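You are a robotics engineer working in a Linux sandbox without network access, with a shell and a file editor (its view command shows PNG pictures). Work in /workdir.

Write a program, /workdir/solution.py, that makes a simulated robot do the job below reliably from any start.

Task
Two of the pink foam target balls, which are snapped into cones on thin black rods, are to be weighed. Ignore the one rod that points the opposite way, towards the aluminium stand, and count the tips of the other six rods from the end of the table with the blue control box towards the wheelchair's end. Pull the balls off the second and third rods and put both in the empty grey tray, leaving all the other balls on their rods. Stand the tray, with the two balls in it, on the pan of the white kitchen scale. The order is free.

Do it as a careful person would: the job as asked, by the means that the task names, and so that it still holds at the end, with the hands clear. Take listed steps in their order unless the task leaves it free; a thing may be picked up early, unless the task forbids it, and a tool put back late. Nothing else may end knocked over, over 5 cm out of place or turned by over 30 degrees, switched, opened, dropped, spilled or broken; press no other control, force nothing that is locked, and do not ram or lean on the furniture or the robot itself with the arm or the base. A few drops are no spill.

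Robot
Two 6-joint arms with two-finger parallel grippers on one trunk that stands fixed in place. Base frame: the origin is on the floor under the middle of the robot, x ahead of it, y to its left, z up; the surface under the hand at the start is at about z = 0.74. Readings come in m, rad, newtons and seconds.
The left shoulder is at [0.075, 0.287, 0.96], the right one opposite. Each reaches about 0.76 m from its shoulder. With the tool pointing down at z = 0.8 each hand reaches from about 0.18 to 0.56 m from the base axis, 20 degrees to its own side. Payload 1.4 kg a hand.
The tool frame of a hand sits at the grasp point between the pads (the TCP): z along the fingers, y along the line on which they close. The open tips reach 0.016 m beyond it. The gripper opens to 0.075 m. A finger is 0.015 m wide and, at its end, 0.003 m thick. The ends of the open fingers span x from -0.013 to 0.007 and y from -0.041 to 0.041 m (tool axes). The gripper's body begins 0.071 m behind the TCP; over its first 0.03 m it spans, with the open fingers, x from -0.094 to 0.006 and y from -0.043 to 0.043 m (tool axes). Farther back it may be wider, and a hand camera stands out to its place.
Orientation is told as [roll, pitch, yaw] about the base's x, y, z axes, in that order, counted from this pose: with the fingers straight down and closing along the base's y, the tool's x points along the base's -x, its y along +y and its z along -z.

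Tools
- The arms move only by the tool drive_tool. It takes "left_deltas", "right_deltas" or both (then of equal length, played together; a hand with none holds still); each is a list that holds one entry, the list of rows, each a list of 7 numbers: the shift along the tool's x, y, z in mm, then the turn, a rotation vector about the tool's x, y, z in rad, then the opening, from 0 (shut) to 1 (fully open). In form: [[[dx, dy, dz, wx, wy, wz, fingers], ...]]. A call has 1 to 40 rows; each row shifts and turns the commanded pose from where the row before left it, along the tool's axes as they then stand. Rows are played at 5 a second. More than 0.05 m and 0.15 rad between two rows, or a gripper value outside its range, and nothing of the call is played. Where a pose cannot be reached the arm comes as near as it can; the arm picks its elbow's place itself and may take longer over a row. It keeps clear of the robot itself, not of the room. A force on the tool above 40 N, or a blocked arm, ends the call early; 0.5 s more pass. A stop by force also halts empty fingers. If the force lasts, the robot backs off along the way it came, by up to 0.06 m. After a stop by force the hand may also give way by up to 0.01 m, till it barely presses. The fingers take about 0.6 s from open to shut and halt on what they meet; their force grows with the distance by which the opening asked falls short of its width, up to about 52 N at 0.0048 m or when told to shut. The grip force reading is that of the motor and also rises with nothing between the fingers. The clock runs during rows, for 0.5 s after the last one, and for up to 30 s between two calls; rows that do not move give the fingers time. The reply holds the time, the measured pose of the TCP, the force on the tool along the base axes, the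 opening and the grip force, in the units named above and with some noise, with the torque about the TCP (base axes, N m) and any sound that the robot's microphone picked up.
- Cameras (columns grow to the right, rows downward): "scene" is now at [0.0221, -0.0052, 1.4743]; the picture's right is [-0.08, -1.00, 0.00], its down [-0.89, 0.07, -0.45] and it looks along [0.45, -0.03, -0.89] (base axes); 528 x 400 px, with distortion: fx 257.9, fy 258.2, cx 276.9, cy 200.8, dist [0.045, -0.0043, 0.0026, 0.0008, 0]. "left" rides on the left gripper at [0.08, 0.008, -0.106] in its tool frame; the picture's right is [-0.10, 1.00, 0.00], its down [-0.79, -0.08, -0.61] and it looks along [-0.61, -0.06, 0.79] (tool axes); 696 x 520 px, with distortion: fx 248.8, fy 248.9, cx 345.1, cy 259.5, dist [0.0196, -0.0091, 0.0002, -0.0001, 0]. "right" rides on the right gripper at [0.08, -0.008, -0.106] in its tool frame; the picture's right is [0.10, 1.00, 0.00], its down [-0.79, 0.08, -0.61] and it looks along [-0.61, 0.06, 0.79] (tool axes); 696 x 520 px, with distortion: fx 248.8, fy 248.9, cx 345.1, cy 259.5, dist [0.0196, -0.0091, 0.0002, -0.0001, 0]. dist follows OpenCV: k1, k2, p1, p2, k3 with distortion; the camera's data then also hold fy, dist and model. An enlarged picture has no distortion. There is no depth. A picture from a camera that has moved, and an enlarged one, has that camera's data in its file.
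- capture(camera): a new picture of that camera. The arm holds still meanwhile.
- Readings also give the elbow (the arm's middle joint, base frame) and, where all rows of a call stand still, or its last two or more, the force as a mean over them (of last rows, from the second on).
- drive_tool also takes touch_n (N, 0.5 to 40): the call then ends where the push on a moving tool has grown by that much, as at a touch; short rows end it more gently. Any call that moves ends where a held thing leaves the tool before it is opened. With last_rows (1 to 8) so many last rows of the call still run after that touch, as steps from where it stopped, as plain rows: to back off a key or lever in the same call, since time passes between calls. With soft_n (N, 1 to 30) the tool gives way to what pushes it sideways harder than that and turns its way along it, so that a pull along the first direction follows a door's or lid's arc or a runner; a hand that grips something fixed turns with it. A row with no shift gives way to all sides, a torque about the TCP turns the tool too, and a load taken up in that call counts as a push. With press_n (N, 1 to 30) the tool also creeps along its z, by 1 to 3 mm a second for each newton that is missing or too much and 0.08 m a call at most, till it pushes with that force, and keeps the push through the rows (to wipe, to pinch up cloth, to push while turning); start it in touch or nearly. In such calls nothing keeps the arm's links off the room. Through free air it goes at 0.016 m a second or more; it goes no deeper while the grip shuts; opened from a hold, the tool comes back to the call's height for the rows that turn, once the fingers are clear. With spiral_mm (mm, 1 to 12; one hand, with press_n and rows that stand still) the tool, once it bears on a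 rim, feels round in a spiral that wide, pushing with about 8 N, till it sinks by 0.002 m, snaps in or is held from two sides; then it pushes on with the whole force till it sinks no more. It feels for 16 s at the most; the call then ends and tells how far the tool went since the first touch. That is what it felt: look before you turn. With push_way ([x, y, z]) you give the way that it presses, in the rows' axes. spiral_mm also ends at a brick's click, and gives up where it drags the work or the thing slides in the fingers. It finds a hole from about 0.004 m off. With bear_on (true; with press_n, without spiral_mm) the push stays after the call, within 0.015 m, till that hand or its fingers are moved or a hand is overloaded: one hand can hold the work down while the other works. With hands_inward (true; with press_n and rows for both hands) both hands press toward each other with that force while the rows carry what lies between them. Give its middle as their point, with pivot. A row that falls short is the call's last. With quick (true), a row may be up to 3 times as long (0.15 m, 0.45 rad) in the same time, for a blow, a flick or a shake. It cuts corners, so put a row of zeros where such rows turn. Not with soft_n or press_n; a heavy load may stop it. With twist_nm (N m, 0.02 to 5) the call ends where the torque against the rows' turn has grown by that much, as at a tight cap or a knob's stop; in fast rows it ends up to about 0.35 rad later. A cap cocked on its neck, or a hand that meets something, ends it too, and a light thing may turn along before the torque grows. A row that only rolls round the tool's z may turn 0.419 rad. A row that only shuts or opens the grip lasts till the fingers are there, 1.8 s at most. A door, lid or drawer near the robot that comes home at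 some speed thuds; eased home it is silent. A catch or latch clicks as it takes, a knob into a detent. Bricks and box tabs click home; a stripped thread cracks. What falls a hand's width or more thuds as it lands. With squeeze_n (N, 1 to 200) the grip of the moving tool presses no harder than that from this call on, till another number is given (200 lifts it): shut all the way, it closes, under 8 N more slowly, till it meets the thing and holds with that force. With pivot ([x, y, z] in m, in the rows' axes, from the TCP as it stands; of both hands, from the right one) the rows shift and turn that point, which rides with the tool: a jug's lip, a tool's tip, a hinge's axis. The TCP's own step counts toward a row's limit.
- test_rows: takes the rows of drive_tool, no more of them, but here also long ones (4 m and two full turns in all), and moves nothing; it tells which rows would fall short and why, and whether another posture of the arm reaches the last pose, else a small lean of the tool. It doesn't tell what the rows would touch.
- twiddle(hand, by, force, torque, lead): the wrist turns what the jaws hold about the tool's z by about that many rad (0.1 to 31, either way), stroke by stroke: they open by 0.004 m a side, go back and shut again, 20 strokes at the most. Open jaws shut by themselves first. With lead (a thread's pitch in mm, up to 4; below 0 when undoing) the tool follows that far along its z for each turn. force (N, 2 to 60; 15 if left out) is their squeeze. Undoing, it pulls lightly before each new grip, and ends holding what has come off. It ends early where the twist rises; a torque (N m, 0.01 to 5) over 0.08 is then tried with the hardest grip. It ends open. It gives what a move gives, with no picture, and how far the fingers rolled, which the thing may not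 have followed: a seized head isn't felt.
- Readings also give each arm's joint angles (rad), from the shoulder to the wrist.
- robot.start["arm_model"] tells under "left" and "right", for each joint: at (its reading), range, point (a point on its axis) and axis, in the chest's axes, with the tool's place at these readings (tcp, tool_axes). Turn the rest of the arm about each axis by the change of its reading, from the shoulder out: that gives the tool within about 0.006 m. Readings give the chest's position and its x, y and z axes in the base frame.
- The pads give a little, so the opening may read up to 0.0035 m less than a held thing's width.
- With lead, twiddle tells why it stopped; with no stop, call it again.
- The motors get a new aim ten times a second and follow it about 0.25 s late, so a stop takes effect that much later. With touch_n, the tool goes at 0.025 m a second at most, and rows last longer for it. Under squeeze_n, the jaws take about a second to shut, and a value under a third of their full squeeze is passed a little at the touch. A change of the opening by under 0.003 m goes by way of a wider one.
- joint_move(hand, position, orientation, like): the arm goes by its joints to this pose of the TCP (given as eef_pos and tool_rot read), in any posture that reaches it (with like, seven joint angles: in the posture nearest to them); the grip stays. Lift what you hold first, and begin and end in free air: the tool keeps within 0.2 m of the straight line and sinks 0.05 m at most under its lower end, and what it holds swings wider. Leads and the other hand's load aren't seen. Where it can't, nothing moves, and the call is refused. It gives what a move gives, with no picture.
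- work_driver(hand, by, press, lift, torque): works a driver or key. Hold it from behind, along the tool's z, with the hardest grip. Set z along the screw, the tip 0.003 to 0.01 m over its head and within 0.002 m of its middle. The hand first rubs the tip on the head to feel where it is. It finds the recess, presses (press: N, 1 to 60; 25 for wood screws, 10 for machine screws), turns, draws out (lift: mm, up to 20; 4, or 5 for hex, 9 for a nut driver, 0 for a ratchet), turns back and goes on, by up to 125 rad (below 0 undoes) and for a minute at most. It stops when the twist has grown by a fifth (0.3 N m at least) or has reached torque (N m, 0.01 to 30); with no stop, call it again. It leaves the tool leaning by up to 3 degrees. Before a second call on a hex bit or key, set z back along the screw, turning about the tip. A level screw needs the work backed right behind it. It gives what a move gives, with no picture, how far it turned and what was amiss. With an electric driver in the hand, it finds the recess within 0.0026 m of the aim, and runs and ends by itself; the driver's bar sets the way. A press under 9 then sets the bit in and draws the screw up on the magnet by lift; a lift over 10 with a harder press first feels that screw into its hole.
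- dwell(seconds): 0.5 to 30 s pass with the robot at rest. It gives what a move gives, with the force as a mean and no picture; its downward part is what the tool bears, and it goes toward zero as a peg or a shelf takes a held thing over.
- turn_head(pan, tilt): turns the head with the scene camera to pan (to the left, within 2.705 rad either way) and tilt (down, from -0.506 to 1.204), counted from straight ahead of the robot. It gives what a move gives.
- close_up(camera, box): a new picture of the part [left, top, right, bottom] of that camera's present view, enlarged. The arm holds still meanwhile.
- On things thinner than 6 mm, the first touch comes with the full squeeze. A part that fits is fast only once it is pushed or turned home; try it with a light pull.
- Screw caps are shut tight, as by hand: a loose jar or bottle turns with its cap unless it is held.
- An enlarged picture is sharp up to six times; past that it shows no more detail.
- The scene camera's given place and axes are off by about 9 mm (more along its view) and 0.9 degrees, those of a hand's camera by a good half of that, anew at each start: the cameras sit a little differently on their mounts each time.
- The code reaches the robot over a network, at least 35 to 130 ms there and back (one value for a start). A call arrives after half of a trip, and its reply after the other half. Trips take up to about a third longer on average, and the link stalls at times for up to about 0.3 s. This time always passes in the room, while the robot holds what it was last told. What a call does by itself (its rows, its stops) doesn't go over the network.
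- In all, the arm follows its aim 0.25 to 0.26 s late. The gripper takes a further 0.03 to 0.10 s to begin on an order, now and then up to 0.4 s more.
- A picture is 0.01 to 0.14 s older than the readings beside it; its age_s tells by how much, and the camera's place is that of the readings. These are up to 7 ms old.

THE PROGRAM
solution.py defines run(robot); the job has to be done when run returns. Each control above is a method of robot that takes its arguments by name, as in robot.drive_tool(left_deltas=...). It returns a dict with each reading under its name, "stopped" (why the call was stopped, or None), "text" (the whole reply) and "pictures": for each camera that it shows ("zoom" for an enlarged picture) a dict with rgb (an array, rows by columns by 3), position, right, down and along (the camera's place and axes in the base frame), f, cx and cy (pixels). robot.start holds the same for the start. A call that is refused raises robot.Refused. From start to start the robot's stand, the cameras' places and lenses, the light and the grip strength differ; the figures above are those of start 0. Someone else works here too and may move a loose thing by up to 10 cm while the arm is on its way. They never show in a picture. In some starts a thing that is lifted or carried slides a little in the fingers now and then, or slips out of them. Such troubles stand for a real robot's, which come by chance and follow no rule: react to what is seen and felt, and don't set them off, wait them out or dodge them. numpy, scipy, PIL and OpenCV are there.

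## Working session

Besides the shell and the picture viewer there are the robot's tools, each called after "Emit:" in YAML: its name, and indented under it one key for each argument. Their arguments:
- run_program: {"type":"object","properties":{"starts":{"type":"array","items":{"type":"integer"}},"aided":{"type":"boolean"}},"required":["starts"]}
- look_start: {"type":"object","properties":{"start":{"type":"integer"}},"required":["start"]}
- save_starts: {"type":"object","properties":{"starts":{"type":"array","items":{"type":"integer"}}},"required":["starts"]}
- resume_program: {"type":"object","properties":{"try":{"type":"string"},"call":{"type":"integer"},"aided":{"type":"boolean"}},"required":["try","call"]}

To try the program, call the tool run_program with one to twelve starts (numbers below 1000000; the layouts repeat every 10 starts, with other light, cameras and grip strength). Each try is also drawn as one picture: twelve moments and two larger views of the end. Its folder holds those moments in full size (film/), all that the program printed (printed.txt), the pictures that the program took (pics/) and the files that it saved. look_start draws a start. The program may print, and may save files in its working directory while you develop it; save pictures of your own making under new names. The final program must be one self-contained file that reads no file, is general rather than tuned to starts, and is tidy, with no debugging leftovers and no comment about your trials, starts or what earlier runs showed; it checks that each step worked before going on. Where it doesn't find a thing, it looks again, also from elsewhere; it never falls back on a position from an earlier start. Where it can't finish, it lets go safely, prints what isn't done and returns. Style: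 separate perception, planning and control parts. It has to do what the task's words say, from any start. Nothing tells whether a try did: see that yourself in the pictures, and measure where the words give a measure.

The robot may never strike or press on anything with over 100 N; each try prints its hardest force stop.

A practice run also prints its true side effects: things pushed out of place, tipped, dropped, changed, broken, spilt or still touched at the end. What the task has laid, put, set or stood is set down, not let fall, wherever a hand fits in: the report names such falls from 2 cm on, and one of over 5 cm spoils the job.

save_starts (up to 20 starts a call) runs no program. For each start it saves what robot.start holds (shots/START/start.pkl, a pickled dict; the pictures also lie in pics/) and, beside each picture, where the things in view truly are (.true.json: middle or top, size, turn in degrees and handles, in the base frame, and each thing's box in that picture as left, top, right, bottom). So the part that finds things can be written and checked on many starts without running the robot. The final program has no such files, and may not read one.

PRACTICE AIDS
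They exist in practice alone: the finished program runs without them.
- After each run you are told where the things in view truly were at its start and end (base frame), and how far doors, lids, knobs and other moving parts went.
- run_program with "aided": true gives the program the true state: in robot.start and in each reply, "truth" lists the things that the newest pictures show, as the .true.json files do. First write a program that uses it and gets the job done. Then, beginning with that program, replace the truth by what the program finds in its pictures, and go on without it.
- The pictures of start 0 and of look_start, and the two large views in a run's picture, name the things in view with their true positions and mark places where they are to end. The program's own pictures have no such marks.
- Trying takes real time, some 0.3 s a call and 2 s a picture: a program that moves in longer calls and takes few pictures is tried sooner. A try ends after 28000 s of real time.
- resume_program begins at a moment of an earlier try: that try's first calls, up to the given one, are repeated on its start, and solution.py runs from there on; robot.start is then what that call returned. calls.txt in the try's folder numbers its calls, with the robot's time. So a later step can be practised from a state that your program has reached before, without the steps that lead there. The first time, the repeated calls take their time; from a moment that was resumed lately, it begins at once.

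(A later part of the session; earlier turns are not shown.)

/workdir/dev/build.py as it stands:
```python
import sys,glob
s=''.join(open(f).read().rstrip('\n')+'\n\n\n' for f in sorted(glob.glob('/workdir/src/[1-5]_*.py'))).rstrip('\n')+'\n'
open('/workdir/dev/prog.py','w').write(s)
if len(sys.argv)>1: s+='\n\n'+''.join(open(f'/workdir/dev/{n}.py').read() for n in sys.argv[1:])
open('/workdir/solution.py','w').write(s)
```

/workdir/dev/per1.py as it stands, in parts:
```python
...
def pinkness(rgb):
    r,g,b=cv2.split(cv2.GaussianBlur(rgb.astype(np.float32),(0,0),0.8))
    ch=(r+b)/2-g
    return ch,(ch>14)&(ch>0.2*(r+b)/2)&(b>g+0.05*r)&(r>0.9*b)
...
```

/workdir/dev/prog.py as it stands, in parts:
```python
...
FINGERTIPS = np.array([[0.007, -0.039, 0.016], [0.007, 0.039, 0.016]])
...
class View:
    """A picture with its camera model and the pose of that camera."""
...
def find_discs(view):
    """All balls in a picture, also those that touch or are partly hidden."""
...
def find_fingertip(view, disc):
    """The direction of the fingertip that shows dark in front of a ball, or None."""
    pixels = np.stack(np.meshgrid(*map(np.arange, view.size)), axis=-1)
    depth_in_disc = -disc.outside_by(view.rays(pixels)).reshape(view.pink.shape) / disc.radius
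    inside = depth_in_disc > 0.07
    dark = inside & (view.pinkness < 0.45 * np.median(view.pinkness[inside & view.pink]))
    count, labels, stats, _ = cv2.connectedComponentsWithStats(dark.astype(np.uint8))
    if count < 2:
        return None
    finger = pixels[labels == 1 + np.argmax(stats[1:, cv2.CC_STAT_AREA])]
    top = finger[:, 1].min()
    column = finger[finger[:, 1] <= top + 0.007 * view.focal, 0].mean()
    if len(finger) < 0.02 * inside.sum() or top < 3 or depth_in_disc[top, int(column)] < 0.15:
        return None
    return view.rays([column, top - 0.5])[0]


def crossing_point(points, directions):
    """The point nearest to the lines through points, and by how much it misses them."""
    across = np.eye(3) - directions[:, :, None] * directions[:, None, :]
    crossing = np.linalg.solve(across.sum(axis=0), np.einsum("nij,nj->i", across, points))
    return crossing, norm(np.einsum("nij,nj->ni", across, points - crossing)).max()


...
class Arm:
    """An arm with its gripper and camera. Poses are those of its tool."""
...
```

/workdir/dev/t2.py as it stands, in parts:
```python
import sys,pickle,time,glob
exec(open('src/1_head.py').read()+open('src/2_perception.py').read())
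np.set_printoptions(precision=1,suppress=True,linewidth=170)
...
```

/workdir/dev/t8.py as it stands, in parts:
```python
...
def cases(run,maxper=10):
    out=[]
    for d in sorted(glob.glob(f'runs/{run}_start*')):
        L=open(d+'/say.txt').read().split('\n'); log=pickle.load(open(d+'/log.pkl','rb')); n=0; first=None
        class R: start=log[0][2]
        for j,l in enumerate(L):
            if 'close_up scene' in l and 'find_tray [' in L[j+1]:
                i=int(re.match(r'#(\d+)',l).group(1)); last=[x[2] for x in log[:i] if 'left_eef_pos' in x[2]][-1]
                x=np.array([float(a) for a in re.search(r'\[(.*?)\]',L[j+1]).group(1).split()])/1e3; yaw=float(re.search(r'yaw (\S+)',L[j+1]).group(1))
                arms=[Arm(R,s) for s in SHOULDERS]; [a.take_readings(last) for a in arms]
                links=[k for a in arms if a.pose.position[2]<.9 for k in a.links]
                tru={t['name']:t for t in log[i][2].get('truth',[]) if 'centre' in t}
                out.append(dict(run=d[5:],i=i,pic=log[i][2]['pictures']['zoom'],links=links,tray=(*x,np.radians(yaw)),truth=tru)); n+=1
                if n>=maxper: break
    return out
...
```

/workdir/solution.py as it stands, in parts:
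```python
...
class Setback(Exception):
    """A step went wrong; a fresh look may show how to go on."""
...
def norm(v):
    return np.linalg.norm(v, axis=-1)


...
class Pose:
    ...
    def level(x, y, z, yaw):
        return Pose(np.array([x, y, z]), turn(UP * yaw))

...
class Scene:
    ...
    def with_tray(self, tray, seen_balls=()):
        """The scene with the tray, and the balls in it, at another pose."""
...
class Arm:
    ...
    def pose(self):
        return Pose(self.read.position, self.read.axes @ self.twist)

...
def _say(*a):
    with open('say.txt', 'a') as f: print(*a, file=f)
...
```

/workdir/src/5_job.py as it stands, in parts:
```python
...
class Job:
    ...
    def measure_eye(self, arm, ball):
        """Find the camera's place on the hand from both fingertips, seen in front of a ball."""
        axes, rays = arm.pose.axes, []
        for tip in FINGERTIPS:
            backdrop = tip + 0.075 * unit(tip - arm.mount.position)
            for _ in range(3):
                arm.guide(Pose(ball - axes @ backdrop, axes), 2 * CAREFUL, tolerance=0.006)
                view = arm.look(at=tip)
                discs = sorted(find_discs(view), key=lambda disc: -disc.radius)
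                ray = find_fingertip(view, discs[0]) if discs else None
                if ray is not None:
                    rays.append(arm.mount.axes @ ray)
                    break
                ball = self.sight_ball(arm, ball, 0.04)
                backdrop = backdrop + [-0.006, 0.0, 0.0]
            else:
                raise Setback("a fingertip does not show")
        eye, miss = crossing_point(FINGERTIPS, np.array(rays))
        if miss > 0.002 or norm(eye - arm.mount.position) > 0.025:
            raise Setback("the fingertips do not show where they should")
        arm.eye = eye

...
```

View /workdir/dev/m.png

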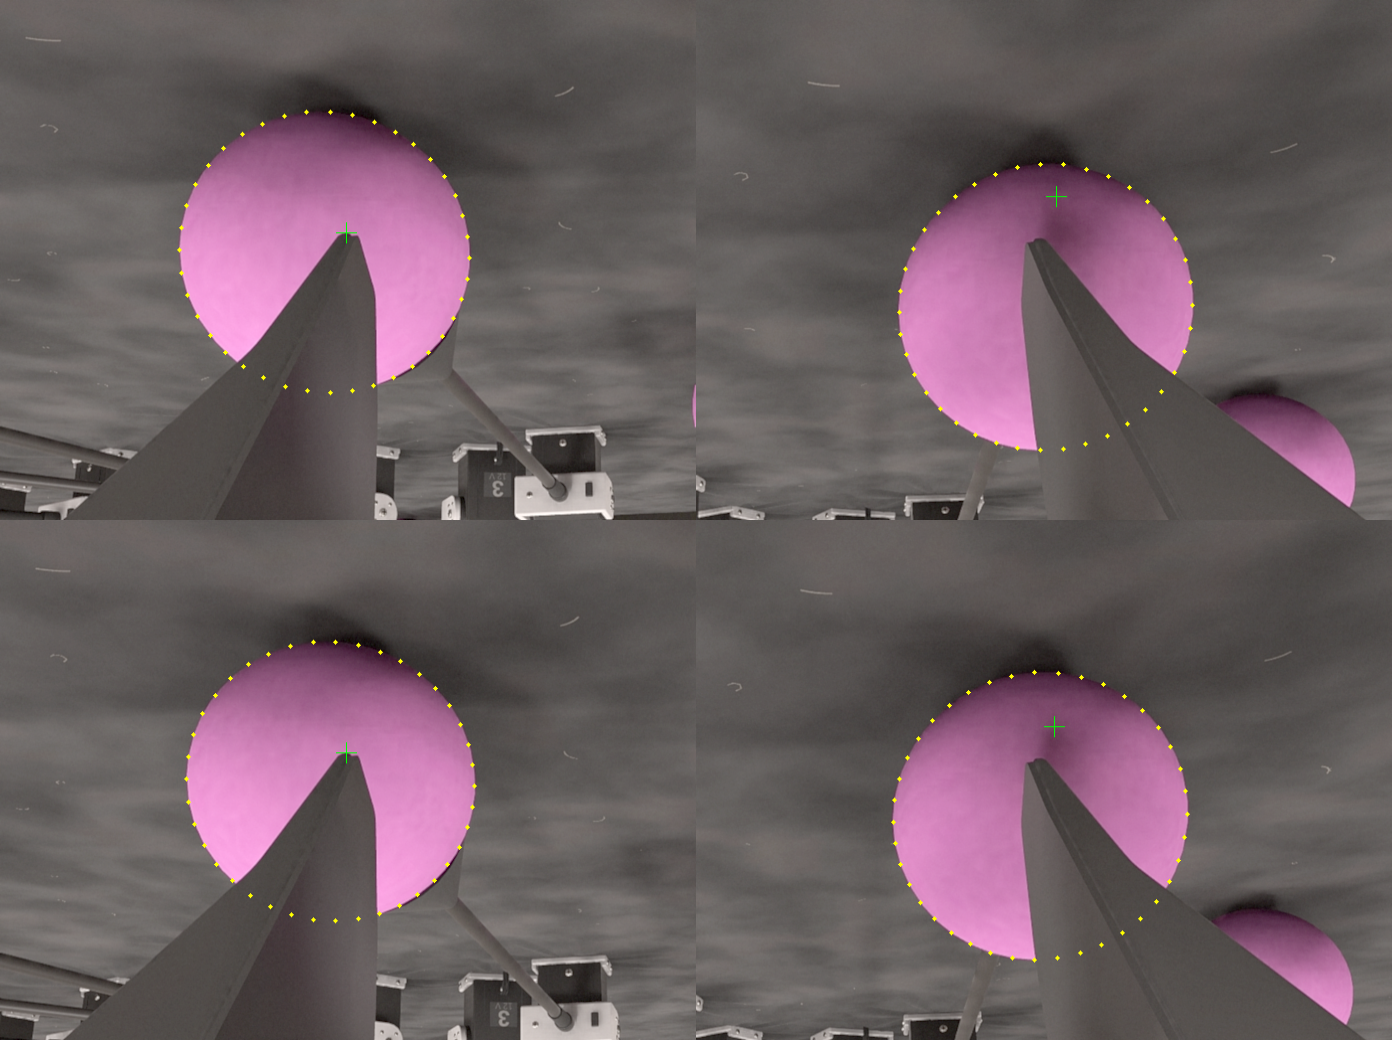

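```bash
cd /workdir && cp dev/prog.py dev/prog_old.py && python - <<'E'
p='src/2_perception.py'; s=open(p).read()
a="    dark = inside & (view.pinkness < 0.45 * np.median(view.pinkness[inside & view.pink]))\n    count, labels, stats, _ = cv2.connectedComponentsWithStats(dark.astype(np.uint8))\n"
assert a in s
s=s.replace(a,"    tint = view.pinkness / (view.brightness + 10)\n    grey = inside & (tint < 0.55 * np.median(tint[inside & view.pink]))\n    count, labels, stats, _ = cv2.connectedComponentsWithStats(grey.astype(np.uint8))\n").replace("that shows dark in front","that shows grey in front")
open(p,'w').write(s)
E
python dev/build.py trace; cat > dev/t14.py <<'E'
import sys,pickle,glob
sys.path.insert(0,'dev')
from prog import *
import prog_old
np.set_printoptions(precision=1,suppress=True,linewidth=170)
for d in sorted(sum((glob.glob(f'runs/{r}_start*') for r in sys.argv[1:]),[])):
    try: lg=pickle.load(open(d+'/log.pkl','rb'))
    except Exception: continue
    class R: start=lg[0][2]
    for side in('left','right'):
        arm=Arm(R,side); out=''
        zs=[View(o['pictures']['zoom']) for n,k,o in lg if n=='close_up' and k['camera']==side][:2]
        ds=[sorted(find_discs(v),key=lambda d:-d.radius) for v in zs]
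        if len(zs)<2 or not all(ds): print(d,side,'no disc'); continue
        for f in (prog_old.find_fingertip,find_fingertip):
            rays=[f(v,x[0]) for v,x in zip(zs,ds)]
            if all(r is not None for r in rays):
                e,m=crossing_point(FINGERTIPS,np.array(rays)@arm.mount.axes.T); out+=f' {e*1000} miss {m*1000:.2f} |'
            else: out+=' None |'
        print(d[5:],side[0],arm.mount.position*1e3,out)
E
python dev/t14.py 004 007
```

```text
004_start1 l [  78.1    8.2 -106.1]  [  77.2    0.8 -112.4] miss 0.30 | [  77.3    0.8 -112.3] miss 0.36 |
004_start1 r [  79.7   -7.7 -105.6]  [  73.   -10.7 -105.4] miss 0.01 | [  73.   -10.7 -105.3] miss 0.01 |
004_start11 l [  78.7    8.1 -106.8]  [  80.6    8.9 -106. ] miss 0.06 | [  80.8    9.  -105.8] miss 0.12 |
004_start11 r [  79.8   -7.6 -106.2]  [  78.2   -4.8 -107.2] miss 0.24 | [  78.3   -4.8 -107.1] miss 0.19 |
004_start2 l [  81.1    7.9 -106.4]  [ 75.5   8.5 -96.6] miss 0.06 | [ 75.7   8.5 -96.4] miss 0.06 |
004_start2 r [  79.5   -8.1 -106.1]  [  76.5   -1.4 -103.9] miss 0.03 | [  76.6   -1.4 -103.9] miss 0.03 |
004_start3 l [  80.7    8.2 -106.4]  [ 78.3   8.7 -96.4] miss 0.04 | [ 78.4   8.7 -96.2] miss 0.04 |
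004_start3 r [  79.4   -7.6 -105.7]  [  74.7    3.  -106.3] miss 0.08 | [  74.7    3.  -106.1] miss 0.08 |
007_start3 l [  80.7    8.2 -106.4]  [ 78.3   8.7 -96.4] miss 0.02 | [ 78.4   8.7 -96.2] miss 0.02 |
007_start3 r [  79.4   -7.6 -105.7]  [  74.7    3.  -106.2] miss 0.01 | [  74.7    3.  -106. ] miss 0.01 |
007_start4 l [  79.7    8.7 -106.2]  [  81.9   10.1 -106.3] miss 0.42 | [  82.2   10.2 -106.3] miss 0.41 |
007_start4 r [  79.6   -7.8 -106.1]  [ 74.9  -7.2 -96.8] miss 0.34 | [ 74.9  -7.2 -96.7] miss 0.34 |
007_start5 l [  78.6    7.9 -106.5]  [  79.7   10.7 -103.8] miss 0.06 | [  79.7   10.7 -103.6] miss 0.06 |
007_start5 r [  79.9   -7.6 -105.8]  [ 77.7  -9.  -99.4] miss 0.13 | [ 77.8  -9.  -99.2] miss 0.06 |
007_start6 l [  79.1    9.  -106.4]  [  85.8    6.6 -111.8] miss 0.05 | [  85.9    6.6 -111.5] miss 0.13 |
007_start6 r [  79.8   -7.9 -105.5]  [  79.9   -9.  -107.8] miss 0.30 | [  80.    -9.  -107.6] miss 0.37 |
007_start7 l [  80.8    7.6 -106.5]  [  86.    15.9 -112.7] miss 0.08 | [  86.2   16.  -112.6] miss 0.16 |
007_start7 r [  79.5   -8.1 -105.6]  [  78.8   -5.2 -105.3] miss 0.25 | [  79.    -5.2 -105.2] miss 0.18 |
007_start8 l [  80.     7.8 -106.1]  [  73.6    6.9 -106.5] miss 1.67 | [  77.9    8.4 -109.6] miss 0.26 |
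007_start8 r [  79.6   -8.1 -105.8]  [  78.8   -8.  -105.1] miss 0.14 | [  78.9   -8.  -104.9] miss 0.21 |
```

```bash
cd /workdir && sed -i 's/if miss > 0.002 or norm(eye/if miss > 0.001 or norm(eye/' src/5_job.py && python - <<'E'
import pickle
for s in range(20):
    st=pickle.load(open(f'shots/{s}/start.pkl','rb')); print(s,[round(x,3) for x in st['left_eef_pos']],end=' ')
E
cat > dev/faults.py <<'E'


# dev-only fault injection, chosen by the start's first reading
_FAULTS = __TABLE__
_run2 = run
def run(robot):
    key = min(_FAULTS, key=lambda k: norm(np.array(k) - np.r_[robot.start['left_eef_pos'], robot.start['right_eef_pos']]))
    faults = [list(f) for f in _FAULTS[key]]
    _say('FAULTS', faults)
    drive = Arm.drive
    def faulty(arm, aim, speed, **o):
        drive(arm, aim, speed, **o)
        for f in faults:
            if f[0] in ('dropball', 'droptray') and arm.load and (arm.width > 0.01) == (f[0] == 'dropball') and arm.side == f[1] and eval(f[2], dict(x=arm.pose.position[0], y=arm.pose.position[1], z=arm.pose.position[2])):
                faults.remove(f); _say('INJECT', f)
                arm.robot.drive_tool(**{f'{arm.side}_deltas': [[[0, 0, 0, 0, 0, 0, 1.0 if f[0] == 'dropball' else 0.2]] * 3]})
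                if f[0] == 'droptray':
                    arm.load = None; arm.opening = 0.015
                    raise Setback('injected drop')
                return drive(arm, aim, speed) or drive(arm, aim, speed)
    Arm.drive = faulty
    step = Job.take_next_step; count = [0]
    def stale(job):
        count[0] += 1
        for f in faults:
            if f[0] in ('tray', 'scale') and f[1] == count[0]:
                sc = job.scene; _say('INJECT', f)
                if f[0] == 'tray': job.scene = sc.with_tray(sc.tray @ Pose.level(*f[2]))
                else: job.scene = replace(sc, scale=sc.scale @ Pose.level(*f[2]))
        return step(job)
    Job.take_next_step = stale
    _run2(robot)
E
cat > dev/mkfaults.py <<'E'
import pickle,sys,subprocess
T=eval(sys.argv[1]); out={}
for s,f in T.items():
    st=pickle.load(open(f'shots/{s}/start.pkl','rb')); out[tuple(st['left_eef_pos'])+tuple(st['right_eef_pos'])]=f
subprocess.run(['python','dev/build.py','trace'])
open('solution.py','a').write(open('dev/faults.py').read().replace('__TABLE__',repr(out)))
E
python dev/mkfaults.py "{10:[('dropball','left','x<0.47'),('droptray','left','y>0.16')], 12:[('dropball','right','x<0.5'),('tray',3,(0.0,0.09,0,0.2))], 13:[('tray',1,(0.07,-0.07,0,0.3)),('tray',2,(-0.06,0.08,0,-0.2)),('scale',3,(0.06,0.08,0,0.2))], 14:[('dropball','left','x<0.40'),('droptray','left','y>0.27')]}"; tail -32 solution.py | head -3
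```

```text
0 [0.258, 0.088, 1.019] 1 [0.295, 0.153, 1.026] 2 [0.347, 0.189, 0.96] 3 [0.308, 0.133, 0.96] 4 [0.313, 0.115, 0.986] 5 [0.303, 0.142, 0.96] 6 [0.314, 0.112, 0.961] 7 [0.314, 0.108, 0.985] 8 [0.277, 0.185, 1.012] 9 [0.311, 0.122, 0.988] 10 [0.318, 0.104, 0.982] 11 [0.247, 0.114, 1.024] 12 [0.307, 0.128, 0.96] 13 [0.302, 0.144, 1.005] 14 [0.353, 0.178, 0.96] 15 [0.304, 0.14, 0.96] 16 [0.301, 0.146, 1.008] 17 [0.31, 0.125, 0.96] 18 [0.331, 0.213, 0.961] 19 [0.261, 0.083, 1.005] 

# dev-only fault injection, chosen by the start's first reading
```

Emit:
run_program:
  starts: [10,12,13,14]
  aided: true

```text
start 10: the program ran to its end; ended at 386 s after 354 calls; force stops 0; side effects: none; picture: runs/009_start10/film.png
truly, at the start (base frame, m): fifth target rod middle [0.617, -0.127, 0.774], turned to 0.0 degrees (shut 0.0, open 8.0); second target rod middle [0.602, 0.054, 0.774], turned to 0.0 degrees (shut 0.0, open 8.0); ball tray middle [0.3, -0.13, 0.757], turned 0.0 degrees; kitchen scale pan top [0.298, 0.17, 0.758], turned -90.0 degrees; kitchen scale middle [0.28, 0.17, 0.749], turned -90.0 degrees; kitchen scale tare button middle [0.194, 0.115, 0.759], slid to -0.0 (shut 0.0, open 0.002); foam ball middle [0.526, 0.049, 0.772], turned -87.0 degrees; foam ball middle [0.558, -0.142, 0.773], turned -75.0 degrees; foam ball middle [0.515, -0.338, 0.77], turned -53.0 degrees; fourth target rod middle [0.597, -0.277, 0.772], turned to 0.0 degrees (shut 0.0, open 8.0); foam ball middle [0.52, -0.427, 0.783], turned -57.0 degrees; foam ball middle [0.691, 0.163, 0.772], turned -83.0 degrees; sixth target rod middle [0.597, -0.377, 0.783], turned to 0.0 degrees (shut 0.0, open 8.0)
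truly, at the end (base frame, m): fifth target rod middle [0.617, -0.127, 0.777], turned to 0.0 degrees (shut 0.0, open 8.0); second target rod middle [0.602, 0.054, 0.773], turned to 0.0 degrees (shut 0.0, open 8.0); ball tray middle [0.302, 0.168, 0.775], turned 0.0 degrees; kitchen scale pan top [0.298, 0.17, 0.758], turned -90.0 degrees; foam ball middle [0.255, 0.243, 0.793], turned -145.0 degrees; foam ball middle [0.257, 0.182, 0.794], turned -146.0 degrees; foam ball middle [0.52, -0.427, 0.783], turned -57.0 degrees; kitchen scale middle [0.28, 0.17, 0.749], turned -90.0 degrees; foam ball middle [0.515, -0.338, 0.77], turned -53.0 degrees; tumbler middle [0.495, 0.58, 0.786], turned -90.0 degrees; kitchen scale tare button middle [0.194, 0.115, 0.759], slid to -0.0 (shut 0.0, open 0.002); sixth target rod middle [0.597, -0.377, 0.783], turned to 0.0 degrees (shut 0.0, open 8.0); lid middle [0.63, 0.58, 0.9], turned -60.0 degrees; fourth target rod middle [0.597, -0.277, 0.772], turned to 0.0 degrees (shut 0.0, open 8.0)
truly, parts that move: fifth target rod turns from 0 (shut) to 8 (open) degrees: 0 at the start, 0 to 0.5 on the way, 0 at the end; second target rod turns from 0 (shut) to 8 (open) degrees: 0 at the start, 0 to 0.6 on the way, 0 at the end; kitchen scale tare button slides from 0 (shut) to 2 (open) mm: -0 at the start, -0 to -0 on the way, -0 at the end; fourth target rod turns from 0 (shut) to 8 (open) degrees: 0 at the start, 0 to 0 on the way, 0 at the end; sixth target rod turns from 0 (shut) to 8 (open) degrees: 0 at the start, 0 to 0 on the way, 0 at the end; first target rod turns from 0 (shut) to 8 (open) degrees: -0 at the start, -0 to -0 on the way, -0 at the end; fifth servo bracket turns from -1 (shut) to 90 (open) degrees: -1.4 at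 the start, -1.5 to -0.6 on the way, -0.6 at the end; second servo bracket turns from -1 (shut) to 90 (open) degrees: -1.2 at the start, -1.5 to -0.3 on the way, -1.3 at the end
Setback: the left hand lost its load.
Setback: injected drop.
Setback: the tray does not hang firmly in the fingers.
Setback: the pan is out of this hand's reach.
Setback: the load found nothing to stand on.
Done.

start 12: the program ran to its end; ended at 204 s after 189 calls; force stops 0; side effects: none; picture: runs/009_start12/film.png
truly, at the start (base frame, m): fifth target rod middle [0.617, -0.077, 0.774], turned to 0.0 degrees (shut 0.0, open 8.0); second target rod middle [0.602, 0.104, 0.774], turned to 0.0 degrees (shut 0.0, open 8.0); ball tray middle [0.3, -0.08, 0.757], turned 0.0 degrees; kitchen scale pan top [0.298, 0.22, 0.758], turned -90.0 degrees; kitchen scale middle [0.28, 0.22, 0.749], turned -90.0 degrees; kitchen scale tare button middle [0.194, 0.165, 0.759], slid to -0.0 (shut 0.0, open 0.002); foam ball middle [0.526, 0.099, 0.772], turned -87.0 degrees; foam ball middle [0.558, -0.092, 0.773], turned -75.0 degrees; foam ball middle [0.515, -0.288, 0.77], turned -53.0 degrees; fourth target rod middle [0.597, -0.227, 0.772], turned to 0.0 degrees (shut 0.0, open 8.0); foam ball middle [0.52, -0.377, 0.783], turned -57.0 degrees; sixth target rod middle [0.597, -0.327, 0.783], turned to 0.0 degrees (shut 0.0, open 8.0); foam ball middle [0.691, 0.213, 0.772], turned -83.0 degrees
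truly, at the end (base frame, m): fifth target rod middle [0.617, -0.077, 0.774], turned to 0.0 degrees (shut 0.0, open 8.0); second target rod middle [0.602, 0.104, 0.773], turned to 0.0 degrees (shut 0.0, open 8.0); ball tray middle [0.296, 0.217, 0.775], turned 1.0 degrees; kitchen scale pan top [0.298, 0.22, 0.758], turned -90.0 degrees; foam ball middle [0.253, 0.243, 0.793], turned 106.0 degrees; kitchen scale middle [0.28, 0.22, 0.749], turned -90.0 degrees; foam ball middle [0.278, 0.174, 0.794], turned -36.0 degrees; foam ball middle [0.52, -0.377, 0.783], turned -57.0 degrees; kitchen scale tare button middle [0.194, 0.165, 0.759], slid to -0.0 (shut 0.0, open 0.002); foam ball middle [0.515, -0.288, 0.77], turned -53.0 degrees; tumbler middle [0.495, 0.63, 0.786], turned -90.0 degrees; sixth target rod middle [0.597, -0.327, 0.783], turned to 0.0 degrees (shut 0.0, open 8.0); lid middle [0.63, 0.63, 0.9], turned -60.0 degrees
truly, parts that move: fifth target rod turns from 0 (shut) to 8 (open) degrees: 0 at the start, 0 to 0.1 on the way, 0 at the end; second target rod turns from 0 (shut) to 8 (open) degrees: 0 at the start, -0.5 to 0.1 on the way, 0 at the end; kitchen scale tare button slides from 0 (shut) to 2 (open) mm: -0 at the start, -0 to -0 on the way, -0 at the end; fourth target rod turns from 0 (shut) to 8 (open) degrees: 0 at the start, 0 to 0 on the way, 0 at the end; sixth target rod turns from 0 (shut) to 8 (open) degrees: 0 at the start, 0 to 0 on the way, 0 at the end; first target rod turns from 0 (shut) to 8 (open) degrees: -0 at the start, -0 to -0 on the way, -0 at the end; fifth servo bracket turns from -1 (shut) to 90 (open) degrees: -1.4 at the start, -1.4 to -1.4 on the way, -1.4 at the end; second servo bracket turns from -1 (shut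) to 90 (open) degrees: -1.2 at the start, -1.4 to -1.2 on the way, -1.3 at the end
Setback: the right hand lost its load.
Done.

start 13: the program ran to its end; ended at 219 s after 206 calls; force stops 0; side effects: none; picture: runs/009_start13/film.png
truly, at the start (base frame, m): fifth target rod middle [0.617, -0.127, 0.774], turned to 0.0 degrees (shut 0.0, open 8.0); second target rod middle [0.602, 0.054, 0.774], turned to 0.0 degrees (shut 0.0, open 8.0); ball tray middle [0.3, -0.13, 0.757], turned 0.0 degrees; kitchen scale pan top [0.298, 0.17, 0.758], turned -90.0 degrees; kitchen scale middle [0.28, 0.17, 0.749], turned -90.0 degrees; kitchen scale tare button middle [0.194, 0.115, 0.759], slid to -0.0 (shut 0.0, open 0.002); foam ball middle [0.558, -0.142, 0.773], turned -75.0 degrees; foam ball middle [0.526, 0.049, 0.772], turned -87.0 degrees; foam ball middle [0.515, -0.338, 0.77], turned -53.0 degrees; fourth target rod middle [0.597, -0.277, 0.772], turned to 0.0 degrees (shut 0.0, open 8.0); foam ball middle [0.52, -0.427, 0.783], turned -57.0 degrees; sixth target rod middle [0.597, -0.377, 0.783], turned to 0.0 degrees (shut 0.0, open 8.0)
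truly, at the end (base frame, m): fifth target rod middle [0.617, -0.127, 0.774], turned to -0.0 degrees (shut 0.0, open 8.0); second target rod middle [0.602, 0.053, 0.773], turned to -0.0 degrees (shut 0.0, open 8.0); ball tray middle [0.302, 0.168, 0.775], turned 0.0 degrees; kitchen scale pan top [0.298, 0.17, 0.758], turned -90.0 degrees; foam ball middle [0.296, 0.212, 0.793], turned -154.0 degrees; kitchen scale middle [0.28, 0.17, 0.749], turned -90.0 degrees; foam ball middle [0.52, -0.427, 0.783], turned -57.0 degrees; foam ball middle [0.276, 0.126, 0.794], turned -67.0 degrees; foam ball middle [0.515, -0.338, 0.77], turned -53.0 degrees; tumbler middle [0.495, 0.58, 0.786], turned -90.0 degrees; kitchen scale tare button middle [0.194, 0.115, 0.759], slid to -0.0 (shut 0.0, open 0.002); sixth target rod middle [0.597, -0.377, 0.783], turned to 0.0 degrees (shut 0.0, open 8.0); lid middle [0.63, 0.58, 0.9], turned -60.0 degrees; fourth target rod middle [0.597, -0.277, 0.772], turned to 0.0 degrees (shut 0.0, open 8.0)
truly, parts that move: fifth target rod turns from 0 (shut) to 8 (open) degrees: 0 at the start, 0 to 0.3 on the way, -0 at the end; second target rod turns from 0 (shut) to 8 (open) degrees: 0 at the start, -0.7 to 0 on the way, -0 at the end; kitchen scale tare button slides from 0 (shut) to 2 (open) mm: -0 at the start, -0 to -0 on the way, -0 at the end; fourth target rod turns from 0 (shut) to 8 (open) degrees: 0 at the start, 0 to 0 on the way, 0 at the end; sixth target rod turns from 0 (shut) to 8 (open) degrees: 0 at the start, 0 to 0 on the way, 0 at the end; first target rod turns from 0 (shut) to 8 (open) degrees: -0 at the start, -0 to -0 on the way, -0 at the end; fifth servo bracket turns from -1 (shut) to 90 (open) degrees: -1.4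 at the start, -1.5 to -1.4 on the way, -1.4 at the end; second servo bracket turns from -1 (shut) to 90 (open) degrees: -1.2 at the start, -1.5 to -0.1 on the way, -1.4 at the end
Setback: the tray is out of sight.
Done.

start 14: the program ran to its end; ended at 144 s after 128 calls; force stops 0; side effects: none; picture: runs/009_start14/film.png
truly, at the start (base frame, m): fifth target rod middle [0.667, -0.127, 0.774], turned to 0.0 degrees (shut 0.0, open 8.0); second target rod middle [0.652, 0.054, 0.774], turned to 0.0 degrees (shut 0.0, open 8.0); ball tray middle [0.35, -0.13, 0.757], turned 0.0 degrees; kitchen scale pan top [0.348, 0.17, 0.758], turned -90.0 degrees; kitchen scale middle [0.33, 0.17, 0.749], turned -90.0 degrees; kitchen scale tare button middle [0.244, 0.115, 0.759], slid to -0.0 (shut 0.0, open 0.002); foam ball middle [0.576, 0.049, 0.772], turned -87.0 degrees; foam ball middle [0.608, -0.142, 0.773], turned -75.0 degrees; foam ball middle [0.565, -0.338, 0.77], turned -53.0 degrees; foam ball middle [0.741, 0.163, 0.772], turned -83.0 degrees; fourth target rod middle [0.647, -0.277, 0.772], turned to 0.0 degrees (shut 0.0, open 8.0); foam ball middle [0.57, -0.427, 0.783], turned -57.0 degrees
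truly, at the end (base frame, m): fifth target rod middle [0.667, -0.127, 0.774], turned to 0.0 degrees (shut 0.0, open 8.0); second target rod middle [0.652, 0.054, 0.773], turned to -0.0 degrees (shut 0.0, open 8.0); ball tray middle [0.351, 0.169, 0.775], turned -1.0 degrees; kitchen scale pan top [0.348, 0.17, 0.758], turned -90.0 degrees; foam ball middle [0.389, 0.239, 0.793], turned -136.0 degrees; kitchen scale middle [0.33, 0.17, 0.749], turned -90.0 degrees; foam ball middle [0.327, 0.13, 0.794], turned -67.0 degrees; foam ball middle [0.57, -0.427, 0.783], turned -57.0 degrees; kitchen scale tare button middle [0.244, 0.115, 0.759], slid to -0.0 (shut 0.0, open 0.002); foam ball middle [0.565, -0.338, 0.77], turned -53.0 degrees; tumbler middle [0.545, 0.58, 0.786], turned -90.0 degrees
truly, parts that move: fifth target rod turns from 0 (shut) to 8 (open) degrees: 0 at the start, -0.2 to 0 on the way, 0 at the end; second target rod turns from 0 (shut) to 8 (open) degrees: 0 at the start, -0.5 to 0 on the way, -0 at the end; kitchen scale tare button slides from 0 (shut) to 2 (open) mm: -0 at the start, -0 to -0 on the way, -0 at the end; fourth target rod turns from 0 (shut) to 8 (open) degrees: 0 at the start, 0 to 0 on the way, 0 at the end; first target rod turns from 0 (shut) to 8 (open) degrees: -0 at the start, -0 to -0 on the way, -0 at the end; fifth servo bracket turns from -1 (shut) to 90 (open) degrees: -1.4 at the start, -1.9 to -1.4 on the way, -1.4 at the end; second servo bracket turns from -1 (shut) to 90 (open) degrees: -1.2 at the start, -1.5 to 0.4 on the way, -1.4 at the end; fourth servo bracket turns from -1 (shut) to 90 (open) degrees: -1.1 at the start, -1.1 to -1.1 on the way, -1.1 at the end
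Setback: the left hand lost its load.
Setback: injected drop.
Done.
```

```bash
cd /workdir && sed -n '/injected drop/,$p' runs/009_start10/say.txt | grep -v "^#[0-9]* t=.*w 29\.\|^#[0-9]* t=.*w 30\." | cut -c1-190 | awk '!/^#[0-9]+ t=/ || NR%2==0' | head -150
```

```text
   ! stand_tray_on_scale Setback('injected drop')
#137 t=158.8 l [321.7 201.9 837.2] rot [-0.5 -1.7 -0.6] F [-1.1 -1.2 -2.3] w 14.6 g 0.0  
#139 t=162.2 l [247.4 417.2 999.8] rot [0.5 0.6 0.2] F [-3.1 -3.2 -2.4] w 74.9 g 0.0  
#141 capture scene [('ball tray', (0.304, 0.095, 0.775), 0.0, 0), ('foam ball', (0.297, 0.139, 0.793), 0, 0), ('foam ball', (0.274, 0.054, 0.794), 0, 0)]
#142 close_up scene 
   find_tray [302.7  91.8 757.7] yaw -0.4 tilt 1.6 agree 0.82
   find_scale [279.3 167.3 758. ] yaw -0.9 tilt 0.0
   scene ('[302.7  91.8 757.7] yaw -0.4 tilt 1.6', '[279.3 167.3 758. ] yaw -0.9 tilt 0.0', '([272.4  51.9 792.8], [296.5 136.2 792.8], [ 504.9 -339.9  772. ], [ 518.7 -436.3  772. ], [686.8
   plan_pinch (left, [299.7 -16.6 786.3] rpy [ 0.8  1.4 -0.4])
#145 capture left 
   find_tray [304.   93.1 757.9] yaw -0.5 tilt 0.4 agree 0.82
   plan_pinch (left, [300.  -15.  787.4] rpy [ 0.2 -0.3 -0.5])
#147 capture left 
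   find_tray [303.9  93.2 758.4] yaw -0.6 tilt 0.3 agree 0.94
#150 capture left 
   find_tray [303.8  93.5 758.6] yaw -0.6 tilt 0.2 agree 0.93
   home_in None
#152 t=176.0 l [298.2 -14.1 786.3] rot [ 0.6  0.6 -0.6] F [0.2 1.1 0.1] w 2.7 g 52.3  
   grip None
#153 t=177.0 l [296.6 -10.4 791.8] rot [ 1.5  1.5 -0.4] F [-3.2  3.1 -2.1] w 2.7 g 52.0  
   lift None
#155 close_up scene [('ball tray', (0.305, 0.094, 0.791), 0.0, 0), ('foam ball', (0.274, 0.053, 0.809), 0, 0), ('foam ball', (0.298, 0.138, 0.808), 0, 0)]
   find_tray [310.   94.4 784.1] yaw 0.9 tilt 17.4 agree 0.79
   ! stand_tray_on_scale Setback('the tray does not hang firmly in the fingers')
#156 t=179.4 l [298.3 -14.7 802.8] rot [ 0.7  0.7 -0.6] F [ 0.5 -0.5 -3. ] w 2.7 g 52.0  
#158 t=181.0 l [298.3 -14.9 807.4] rot [ 0.4  0.7 -0.6] F [ 1.2 -1.7 -4.4] w 2.7 g 52.1  
#160 t=183.0 l [299.9 -16.5 805.8] rot [ 0.   0.3 -0.6] F [ 1.6 -0.8 -1.4] w 2.7 g 51.8  
#162 t=185.1 l [301.5 -18.6 803.1] rot [-0.6 -0.2 -0.6] F [ 1.1 -1.1 -0.4] w 2.7 g 52.6  
#164 t=187.1 l [302.  -18.4 795.7] rot [-0.7 -0.3 -0.6] F [-0.7  1.1 -0.5] w 2.7 g 52.6  
#166 t=189.1 l [300.7 -17.2 790. ] rot [-0.4  0.  -0.6] F [0.5 0.7 0.7] w 2.7 g 51.6  
#168 t=191.1 l [298.8 -15.1 785.9] rot [ 0.1  0.4 -0.5] F [-0.9  0.7  2.9] w 2.7 g 51.9  
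#170 t=193.3 l [298.8 -15.  785.7] rot [ 0.   0.4 -0.5] F [ 0.2 -0.1  3.2] w 2.7 g 52.5  
   lower None
   put_back None
   release None
#174 t=201.0 l [ 249.1  416.8 1000.1] rot [0.4 0.9 0.3] F [-4.  -2.5 -2.7] w 75.0 g 0.2  
#176 capture scene [('ball tray', (0.303, 0.096, 0.775), 0.0, 0), ('foam ball', (0.296, 0.14, 0.793), 0, 0), ('foam ball', (0.273, 0.056, 0.794), 0, 0)]
#177 close_up scene 
   find_tray [300.   92.4 760.7] yaw -0.4 tilt 1.5 agree 0.81
   find_scale [279.3 167.3 758. ] yaw -0.9 tilt 0.0
   scene ('[300.   92.4 760.7] yaw -0.4 tilt 1.5', '[279.3 167.3 758. ] yaw -0.9 tilt 0.0', '([270.1  53.2 795.8], [293.6 136.7 795.8], [ 504.9 -339.9  772. ], [ 518.7 -436.3  772. ], [686.8
   plan_pinch (left, [297.  -15.4 791.4] rpy [-0.3  1.4 -0.4])
#180 capture left 
   find_tray [302.4  94.  758. ] yaw -0.2 tilt 0.4 agree 0.82
   plan_pinch (left, [298.8 -14.1 787.5] rpy [ 0.2 -0.4 -0.2])
#183 capture left 
   find_tray [302.4  94.4 758.1] yaw -0.3 tilt 0.5 agree 0.93
#185 capture left 
   find_tray [301.8  94.3 758.3] yaw -0.2 tilt 0.4 agree 0.96
   home_in None
#187 t=214.9 l [298.6 -13.9 786.1] rot [ 0.8  0.3 -0.3] F [ 2.  -1.2  1. ] w 2.7 g 52.2  
   grip None
#188 t=215.9 l [296.2 -10.7 787.5] rot [ 1.5  1.  -0.3] F [ 1.3 -0.7 -4.4] w 2.7 g 51.8  
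#190 t=217.8 l [300.5 -16.5 804.4] rot [ 0.4  0.  -0.4] F [ 6.  -4.9 -3.5] w 2.7 g 51.9  
   lift None
#191 close_up scene [('ball tray', (0.304, 0.093, 0.792), 0.0, 1), ('foam ball', (0.274, 0.053, 0.81), 0, 0), ('foam ball', (0.297, 0.137, 0.809), 0, 0)]
   find_tray [311.2  93.  775. ] yaw 1.4 tilt 14.5 agree 0.82
   find_scale [279.3 167.3 758. ] yaw -0.9 tilt 0.0
#193 t=220.7 l [301.6  -5.8 833.6] rot [-10.6   7.5  -4.3] F [-0.5 -2.1  1. ] w 2.7 g 52.0  
#195 t=222.3 l [301.9  -6.1 832.9] rot [-11.2   7.7  -4.3] F [-1.  -0.9  1.6] w 2.7 g 51.7  
#196 close_up scene [('ball tray', (0.307, 0.099, 0.804), -3.0, 12), ('foam ball', (0.356, 0.115, 0.813), 0, 0), ('foam ball', (0.359, 0.175, 0.802), 0, 0)]
   find_tray [306.   92.7 790.6] yaw -4.2 tilt 11.7 agree 0.86
   find_scale [279.3 167.3 758. ] yaw -0.9 tilt 0.0
#197 t=224.4 l [297.3  25.8 815. ] rot [-6.3  6.8 -2.6] F [ 5.7 -6.5 -0.4] w 2.7 g 51.9  
#199 t=226.8 l [295.2  60.5 798.7] rot [-1.1  4.3 -0.7] F [-3.9  3.1 -1.5] w 2.7 g 52.3  
#201 close_up scene [('ball tray', (0.3, 0.168, 0.785), 0.0, 3), ('foam ball', (0.347, 0.185, 0.801), 0, 0), ('foam ball', (0.348, 0.246, 0.798), 0, 0)]
   find_tray [305.1 162.5 792. ] yaw -0.4 tilt 11.5 agree 0.88
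   find_scale [279.3 167.3 758. ] yaw -0.9 tilt 0.0
#203 t=230.3 l [295.3  60.7 788.1] rot [ 2.9 13.6 -0.1] F [-5.   1.8  7.8] w 2.9 g 52.1  
#205 t=231.9 l [295.   60.9 785.3] rot [ 2.8 13.8 -0.2] F [ 1.6 -2.4 12.3] w 2.7 g 52.2  
#207 close_up scene [('ball tray', (0.298, 0.168, 0.779), 0.0, 3), ('foam ball', (0.344, 0.183, 0.798), 0, 0), ('foam ball', (0.345, 0.244, 0.8), 0, 0)]
   find_tray [310.2 164.3 751. ] yaw -1.4 tilt 11.3 agree 0.85
   find_scale [279.3 167.3 758. ] yaw -0.9 tilt 0.0
#209 t=235.8 l [298.   64.9 797.1] rot [ 7.8 25.8  2.1] F [-2.4  1.6  0.3] w 2.7 g 52.8  
#211 t=237.4 l [299.9  62.1 800.8] rot [ 7.2 25.5  2. ] F [ 5.1 -3.1 -4.2] w 2.7 g 52.5  
#213 close_up scene [('ball tray', (0.304, 0.169, 0.802), 1.0, 8), ('foam ball', (0.352, 0.183, 0.816), 0, 0), ('foam ball', (0.353, 0.244, 0.821), 0, 0)]
   find_tray [316.3 166.9 737.5] yaw -2.5 tilt 6.0 agree 0.72
   find_scale [279.3 167.3 758. ] yaw -0.9 tilt 0.0
#215 close_up scene [('ball tray', (0.299, 0.166, 0.841), 2.0, 5), ('foam ball', (0.344, 0.182, 0.86), 0, 0), ('foam ball', (0.343, 0.242, 0.865), 0, 0)]
   find_tray [338.3 166.8 726.5] yaw -0.4 tilt 11.7 agree 0.84
   find_scale [279.3 167.3 758. ] yaw -0.9 tilt 0.0
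#217 t=242.9 l [307.5  52.6 869. ] rot [ 8.5 21.8  4. ] F [-2.4  1.6 -2.5] w 2.7 g 52.0  
#219 t=244.5 l [310.6  50.9 868.4] rot [ 8.2 21.8  4.2] F [-5.1  4.1 -1.2] w 2.7 g 52.2  
#221 close_up scene [('ball tray', (0.308, 0.159, 0.867), 2.0, 8), ('foam ball', (0.355, 0.174, 0.885), 0, 0), ('foam ball', (0.354, 0.235, 0.891), 0, 0)]
   find_tray [377.8 160.2 678.6] yaw -1.9 tilt 13.3 agree 0.87
   find_scale [279.3 167.3 758. ] yaw -0.9 tilt 0.0
   ! stand_tray_on_scale Setback("the pan is out of this hand's reach")
#222 t=246.8 l [310.9  51.2 868.3] rot [ 8.2 21.8  4.2] F [-5.2  2.8 -0.8] w 2.7 g 52.3  
#224 t=248.8 l [304.9  50.9 838.7] rot [ 4.8 15.5  3.1] F [ 3.9 -2.7 -3.2] w 2.7 g 51.5  
#226 t=250.4 l [304.9  50.8 838.7] rot [ 4.9 15.5  3.3] F [ 3.7 -2.2 -1.4] w 2.7 g 51.8  
#228 t=252.6 l [296.6  18.1 826.8] rot [0.1 1.8 1.6] F [ 4.5 -4.1 -2.7] w 2.7 g 51.7  
#230 t=254.8 l [289.2 -11.5 842.1] rot [-1.2 -5.7 -0.2] F [ 0.3  1.3 -2.3] w 2.7 g 51.9  
#232 t=256.4 l [289.5 -14.8 845.7] rot [-1.5 -5.9  0.2] F [-0.8  2.5 -1.5] w 2.7 g 51.5  
#234 t=258.3 l [290.5 -15.6 845.5] rot [-1.7 -6.1  0.2] F [ 1.  -0.2 -0.6] w 2.7 g 52.3  
#236 t=260.3 l [293.3 -18.7 842.3] rot [-2.3 -6.5  0.4] F [-0.6  1.2 -0.5] w 2.7 g 51.9  
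#238 t=262.3 l [293.6 -18.4 832.1] rot [-2.1 -6.3  0.3] F [-3.   4.3 -0.8] w 2.7 g 52.4  
#240 t=264.3 l [293.6 -18.9 826.6] rot [-1.9 -6.2  0.4] F [-1.1  0.4  0.6] w 2.7 g 51.9  
#242 t=266.3 l [293.7 -16.4 820.6] rot [-1.1 -5.9  0.4] F [ 0.1 -0.6  2. ] w 2.7 g 52.0  
#244 t=268.3 l [293.  -14.5 816.5] rot [-0.5 -5.7  0.3] F [-0.2  1.6  3.6] w 2.7 g 52.0  
#246 t=270.4 l [293.1 -14.8 814.9] rot [-0.6 -5.6  0.2] F [-1.4  1.3  7.1] w 2.7 g 52.3  
#248 t=272.4 l [293.7 -15.6 811.7] rot [-0.7 -5.5  0.1] F [-2.2  1.7 10. ] w 2.9 g 51.7  
#250 t=274.4 l [297.5 -15.7 803. ] rot [-0.6 -5.8 -0.3] F [-1.1  0.8  8.5] w 2.9 g 51.4  
#252 t=276.4 l [297.9 -14.7 792.5] rot [ 0.  -5.5 -0.6] F [ 1.  -0.5  7.4] w 2.7 g 52.1  
#254 t=278.4 l [299.  -14.4 784.9] rot [ 0.1 -5.3 -0.7] F [-0.3  0.6  7.7] w 2.7 g 52.2  
#256 t=280.4 l [299.5 -14.7 780.4] rot [ 0.2 -5.3 -0.7] F [-1.5  2.2 11.2] w 2.9 g 51.8  
#258 t=282.5 l [299.5 -14.7 779.2] rot [ 0.3 -5.4 -0.7] F [ 1.  -0.3  9.7] w 3.0 g 51.5  
   lower None
   put_back None
   release None
#266 t=293.0 l [238.8 250.5 882.8] rot [ -3.2 -11.    0.5] F [ 2.3 -3.3  1. ] w 75.0 g 0.1  
#269 capture scene [('ball tray', (0.303, 0.097, 0.775), 0.0, 0), ('foam ball', (0.256, 0.17, 0.793), 0, 0), ('foam ball', (0.257, 0.109, 0.794), 0, 0)]
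#270 close_up scene 
   find_tray [299.1  93.1 763.8] yaw -0.3 tilt 2.4 agree 0.80
   find_scale [279.3 167.3 758. ] yaw -0.9 tilt 0.0
   scene ('[299.1  93.1 763.8] yaw -0.3 tilt 2.4', '[279.3 167.3 758. ] yaw -0.9 tilt 0.0', '([254.5 105.6 798.9], [253.8 166.5 798.9], [ 505.  -339.9  772. ], [ 518.7 -436.3  772. ], [686.8
   plan_pinch (left, [297.8 201.3 793.3] rpy [-0.3  2.3 -0.3])
#273 capture left 
   find_tray [300.7  96.8 755. ] yaw -0.3 tilt 0.5 agree 0.81
   plan_pinch (left, [298.1 204.6 785.7] rpy [ 0.4 -0.3 -0.3])
#275 capture left 
   find_tray [301.4  97.7 754.3] yaw -0.8 tilt 0.3 agree 0.87
#277 capture left 
   find_tray [301.4  97.7 754.6] yaw -0.6 tilt 0.6 agree 0.88
   home_in None
#278 t=306.3 l [299.8 204.1 784.5] rot [ 0.4  0.7 -0.7] F [-1.3 -0.8  1.9] w 2.7 g 51.6  
   grip None
#281 t=308.9 l [298.8 206.7 796.2] rot [ 1.3  1.1 -0.6] F [-0.6 -0.8 -3.9] w 2.7 g 52.5  
   lift None
#282 close_up scene [('ball tray', (0.302, 0.098, 0.784), 0.0, 1), ('foam ball', (0.256, 0.172, 0.804), 0, 0), ('foam ball', (0.257, 0.111, 0.803), 0, 0)]
   find_tray [300.7  93.8 767.6] yaw -1.7 tilt 2.5 agree 0.85
   find_scale [279.3 167.3 758. ] yaw -0.9 tilt 0.0
#284 t=311.4 l [297.8 206.3 809.3] rot [ 2.2 -1.5  0.1] F [ 2.9 -0.3 -2.5] w 2.7 g 51.5  
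#285 close_up scene [('ball tray', (0.304, 0.099, 0.796), 1.0, 3), ('foam ball', (0.255, 0.172, 0.815), 0, 0), ('foam ball', (0.257, 0.111, 0.813), 0, 0)]
   find_tray [305.3  95.  774.3] yaw -0.7 tilt 0.7 agree 0.88
   find_scale [279.3 167.3 758. ] yaw -0.9 tilt 0.0
#286 t=313.2 l [294.3 241.  812.1] rot [ 2.5 -1.   0.4] F [ 3.4 -1.4 -2.7] w 2.7 g 51.5  
#288 close_up scene [('ball tray', (0.297, 0.17, 0.8), 1.0, 3), ('foam ball', (0.249, 0.243, 0.819), 0, 0), ('foam ball', (0.251, 0.182, 0.818), 0, 0)]
   find_tray [301.3 167.9 774.2] yaw 0.4 tilt 3.7 agree 0.81
   find_scale [279.3 167.3 758. ] yaw -0.9 tilt 0.0
#290 t=317.3 l [295.2 279.3 809.6] rot [ 2.3 -1.9  0. ] F [-0.1 -0.5  0.6] w 2.7 g 52.4  
#292 t=319.3 l [294.9 279.3 801. ] rot [ 2.3 -1.9  0. ] F [-0.4 -1.3  0. ] w 2.7 g 51.8  
#294 t=321.3 l [294.  278.7 793.9] rot [ 2.  -1.9  0. ] F [-0.9 -0.5 -0.1] w 2.7 g 52.0  
#296 t=323.3 l [292.8 275.8 787.5] rot [ 0.9 -1.5  0. ] F [-1.9 -0.1  2.8] w 2.7 g 52.2  
#298 t=325.3 l [290.2 275.7 783.8] rot [ 0.9 -0.6  0. ] F [-4.8 -0.4  9.1] w 2.7 g 51.7  
   ! lower Setback('the load found nothing to stand on')
   ! stand_tray_on_scale Setback('the load found nothing to stand on')
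#300 t=327.2 l [287.6 276.5 789.9] rot [ 0.9 -0.3  0. ] F [ 1.4 -0.3 -5.5] w 2.7 g 52.3  
#302 t=329.5 l [297.5 241.9 800. ] rot [ 1.  -0.8 -0.9] F [-2.1  1.2 -1.2] w 2.7 g 51.9  
#304 t=331.9 l [302.1 206.3 797.4] rot [ 1.1  0.  -0.6] F [-0.5  1.8 -0.1] w 2.7 g 52.4  
#306 t=333.9 l [303.8 205.7 789.8] rot [ 1.  -0.2 -0.6] F [-0.7  0.1 -0.1] w 2.7 g 52.0  
```

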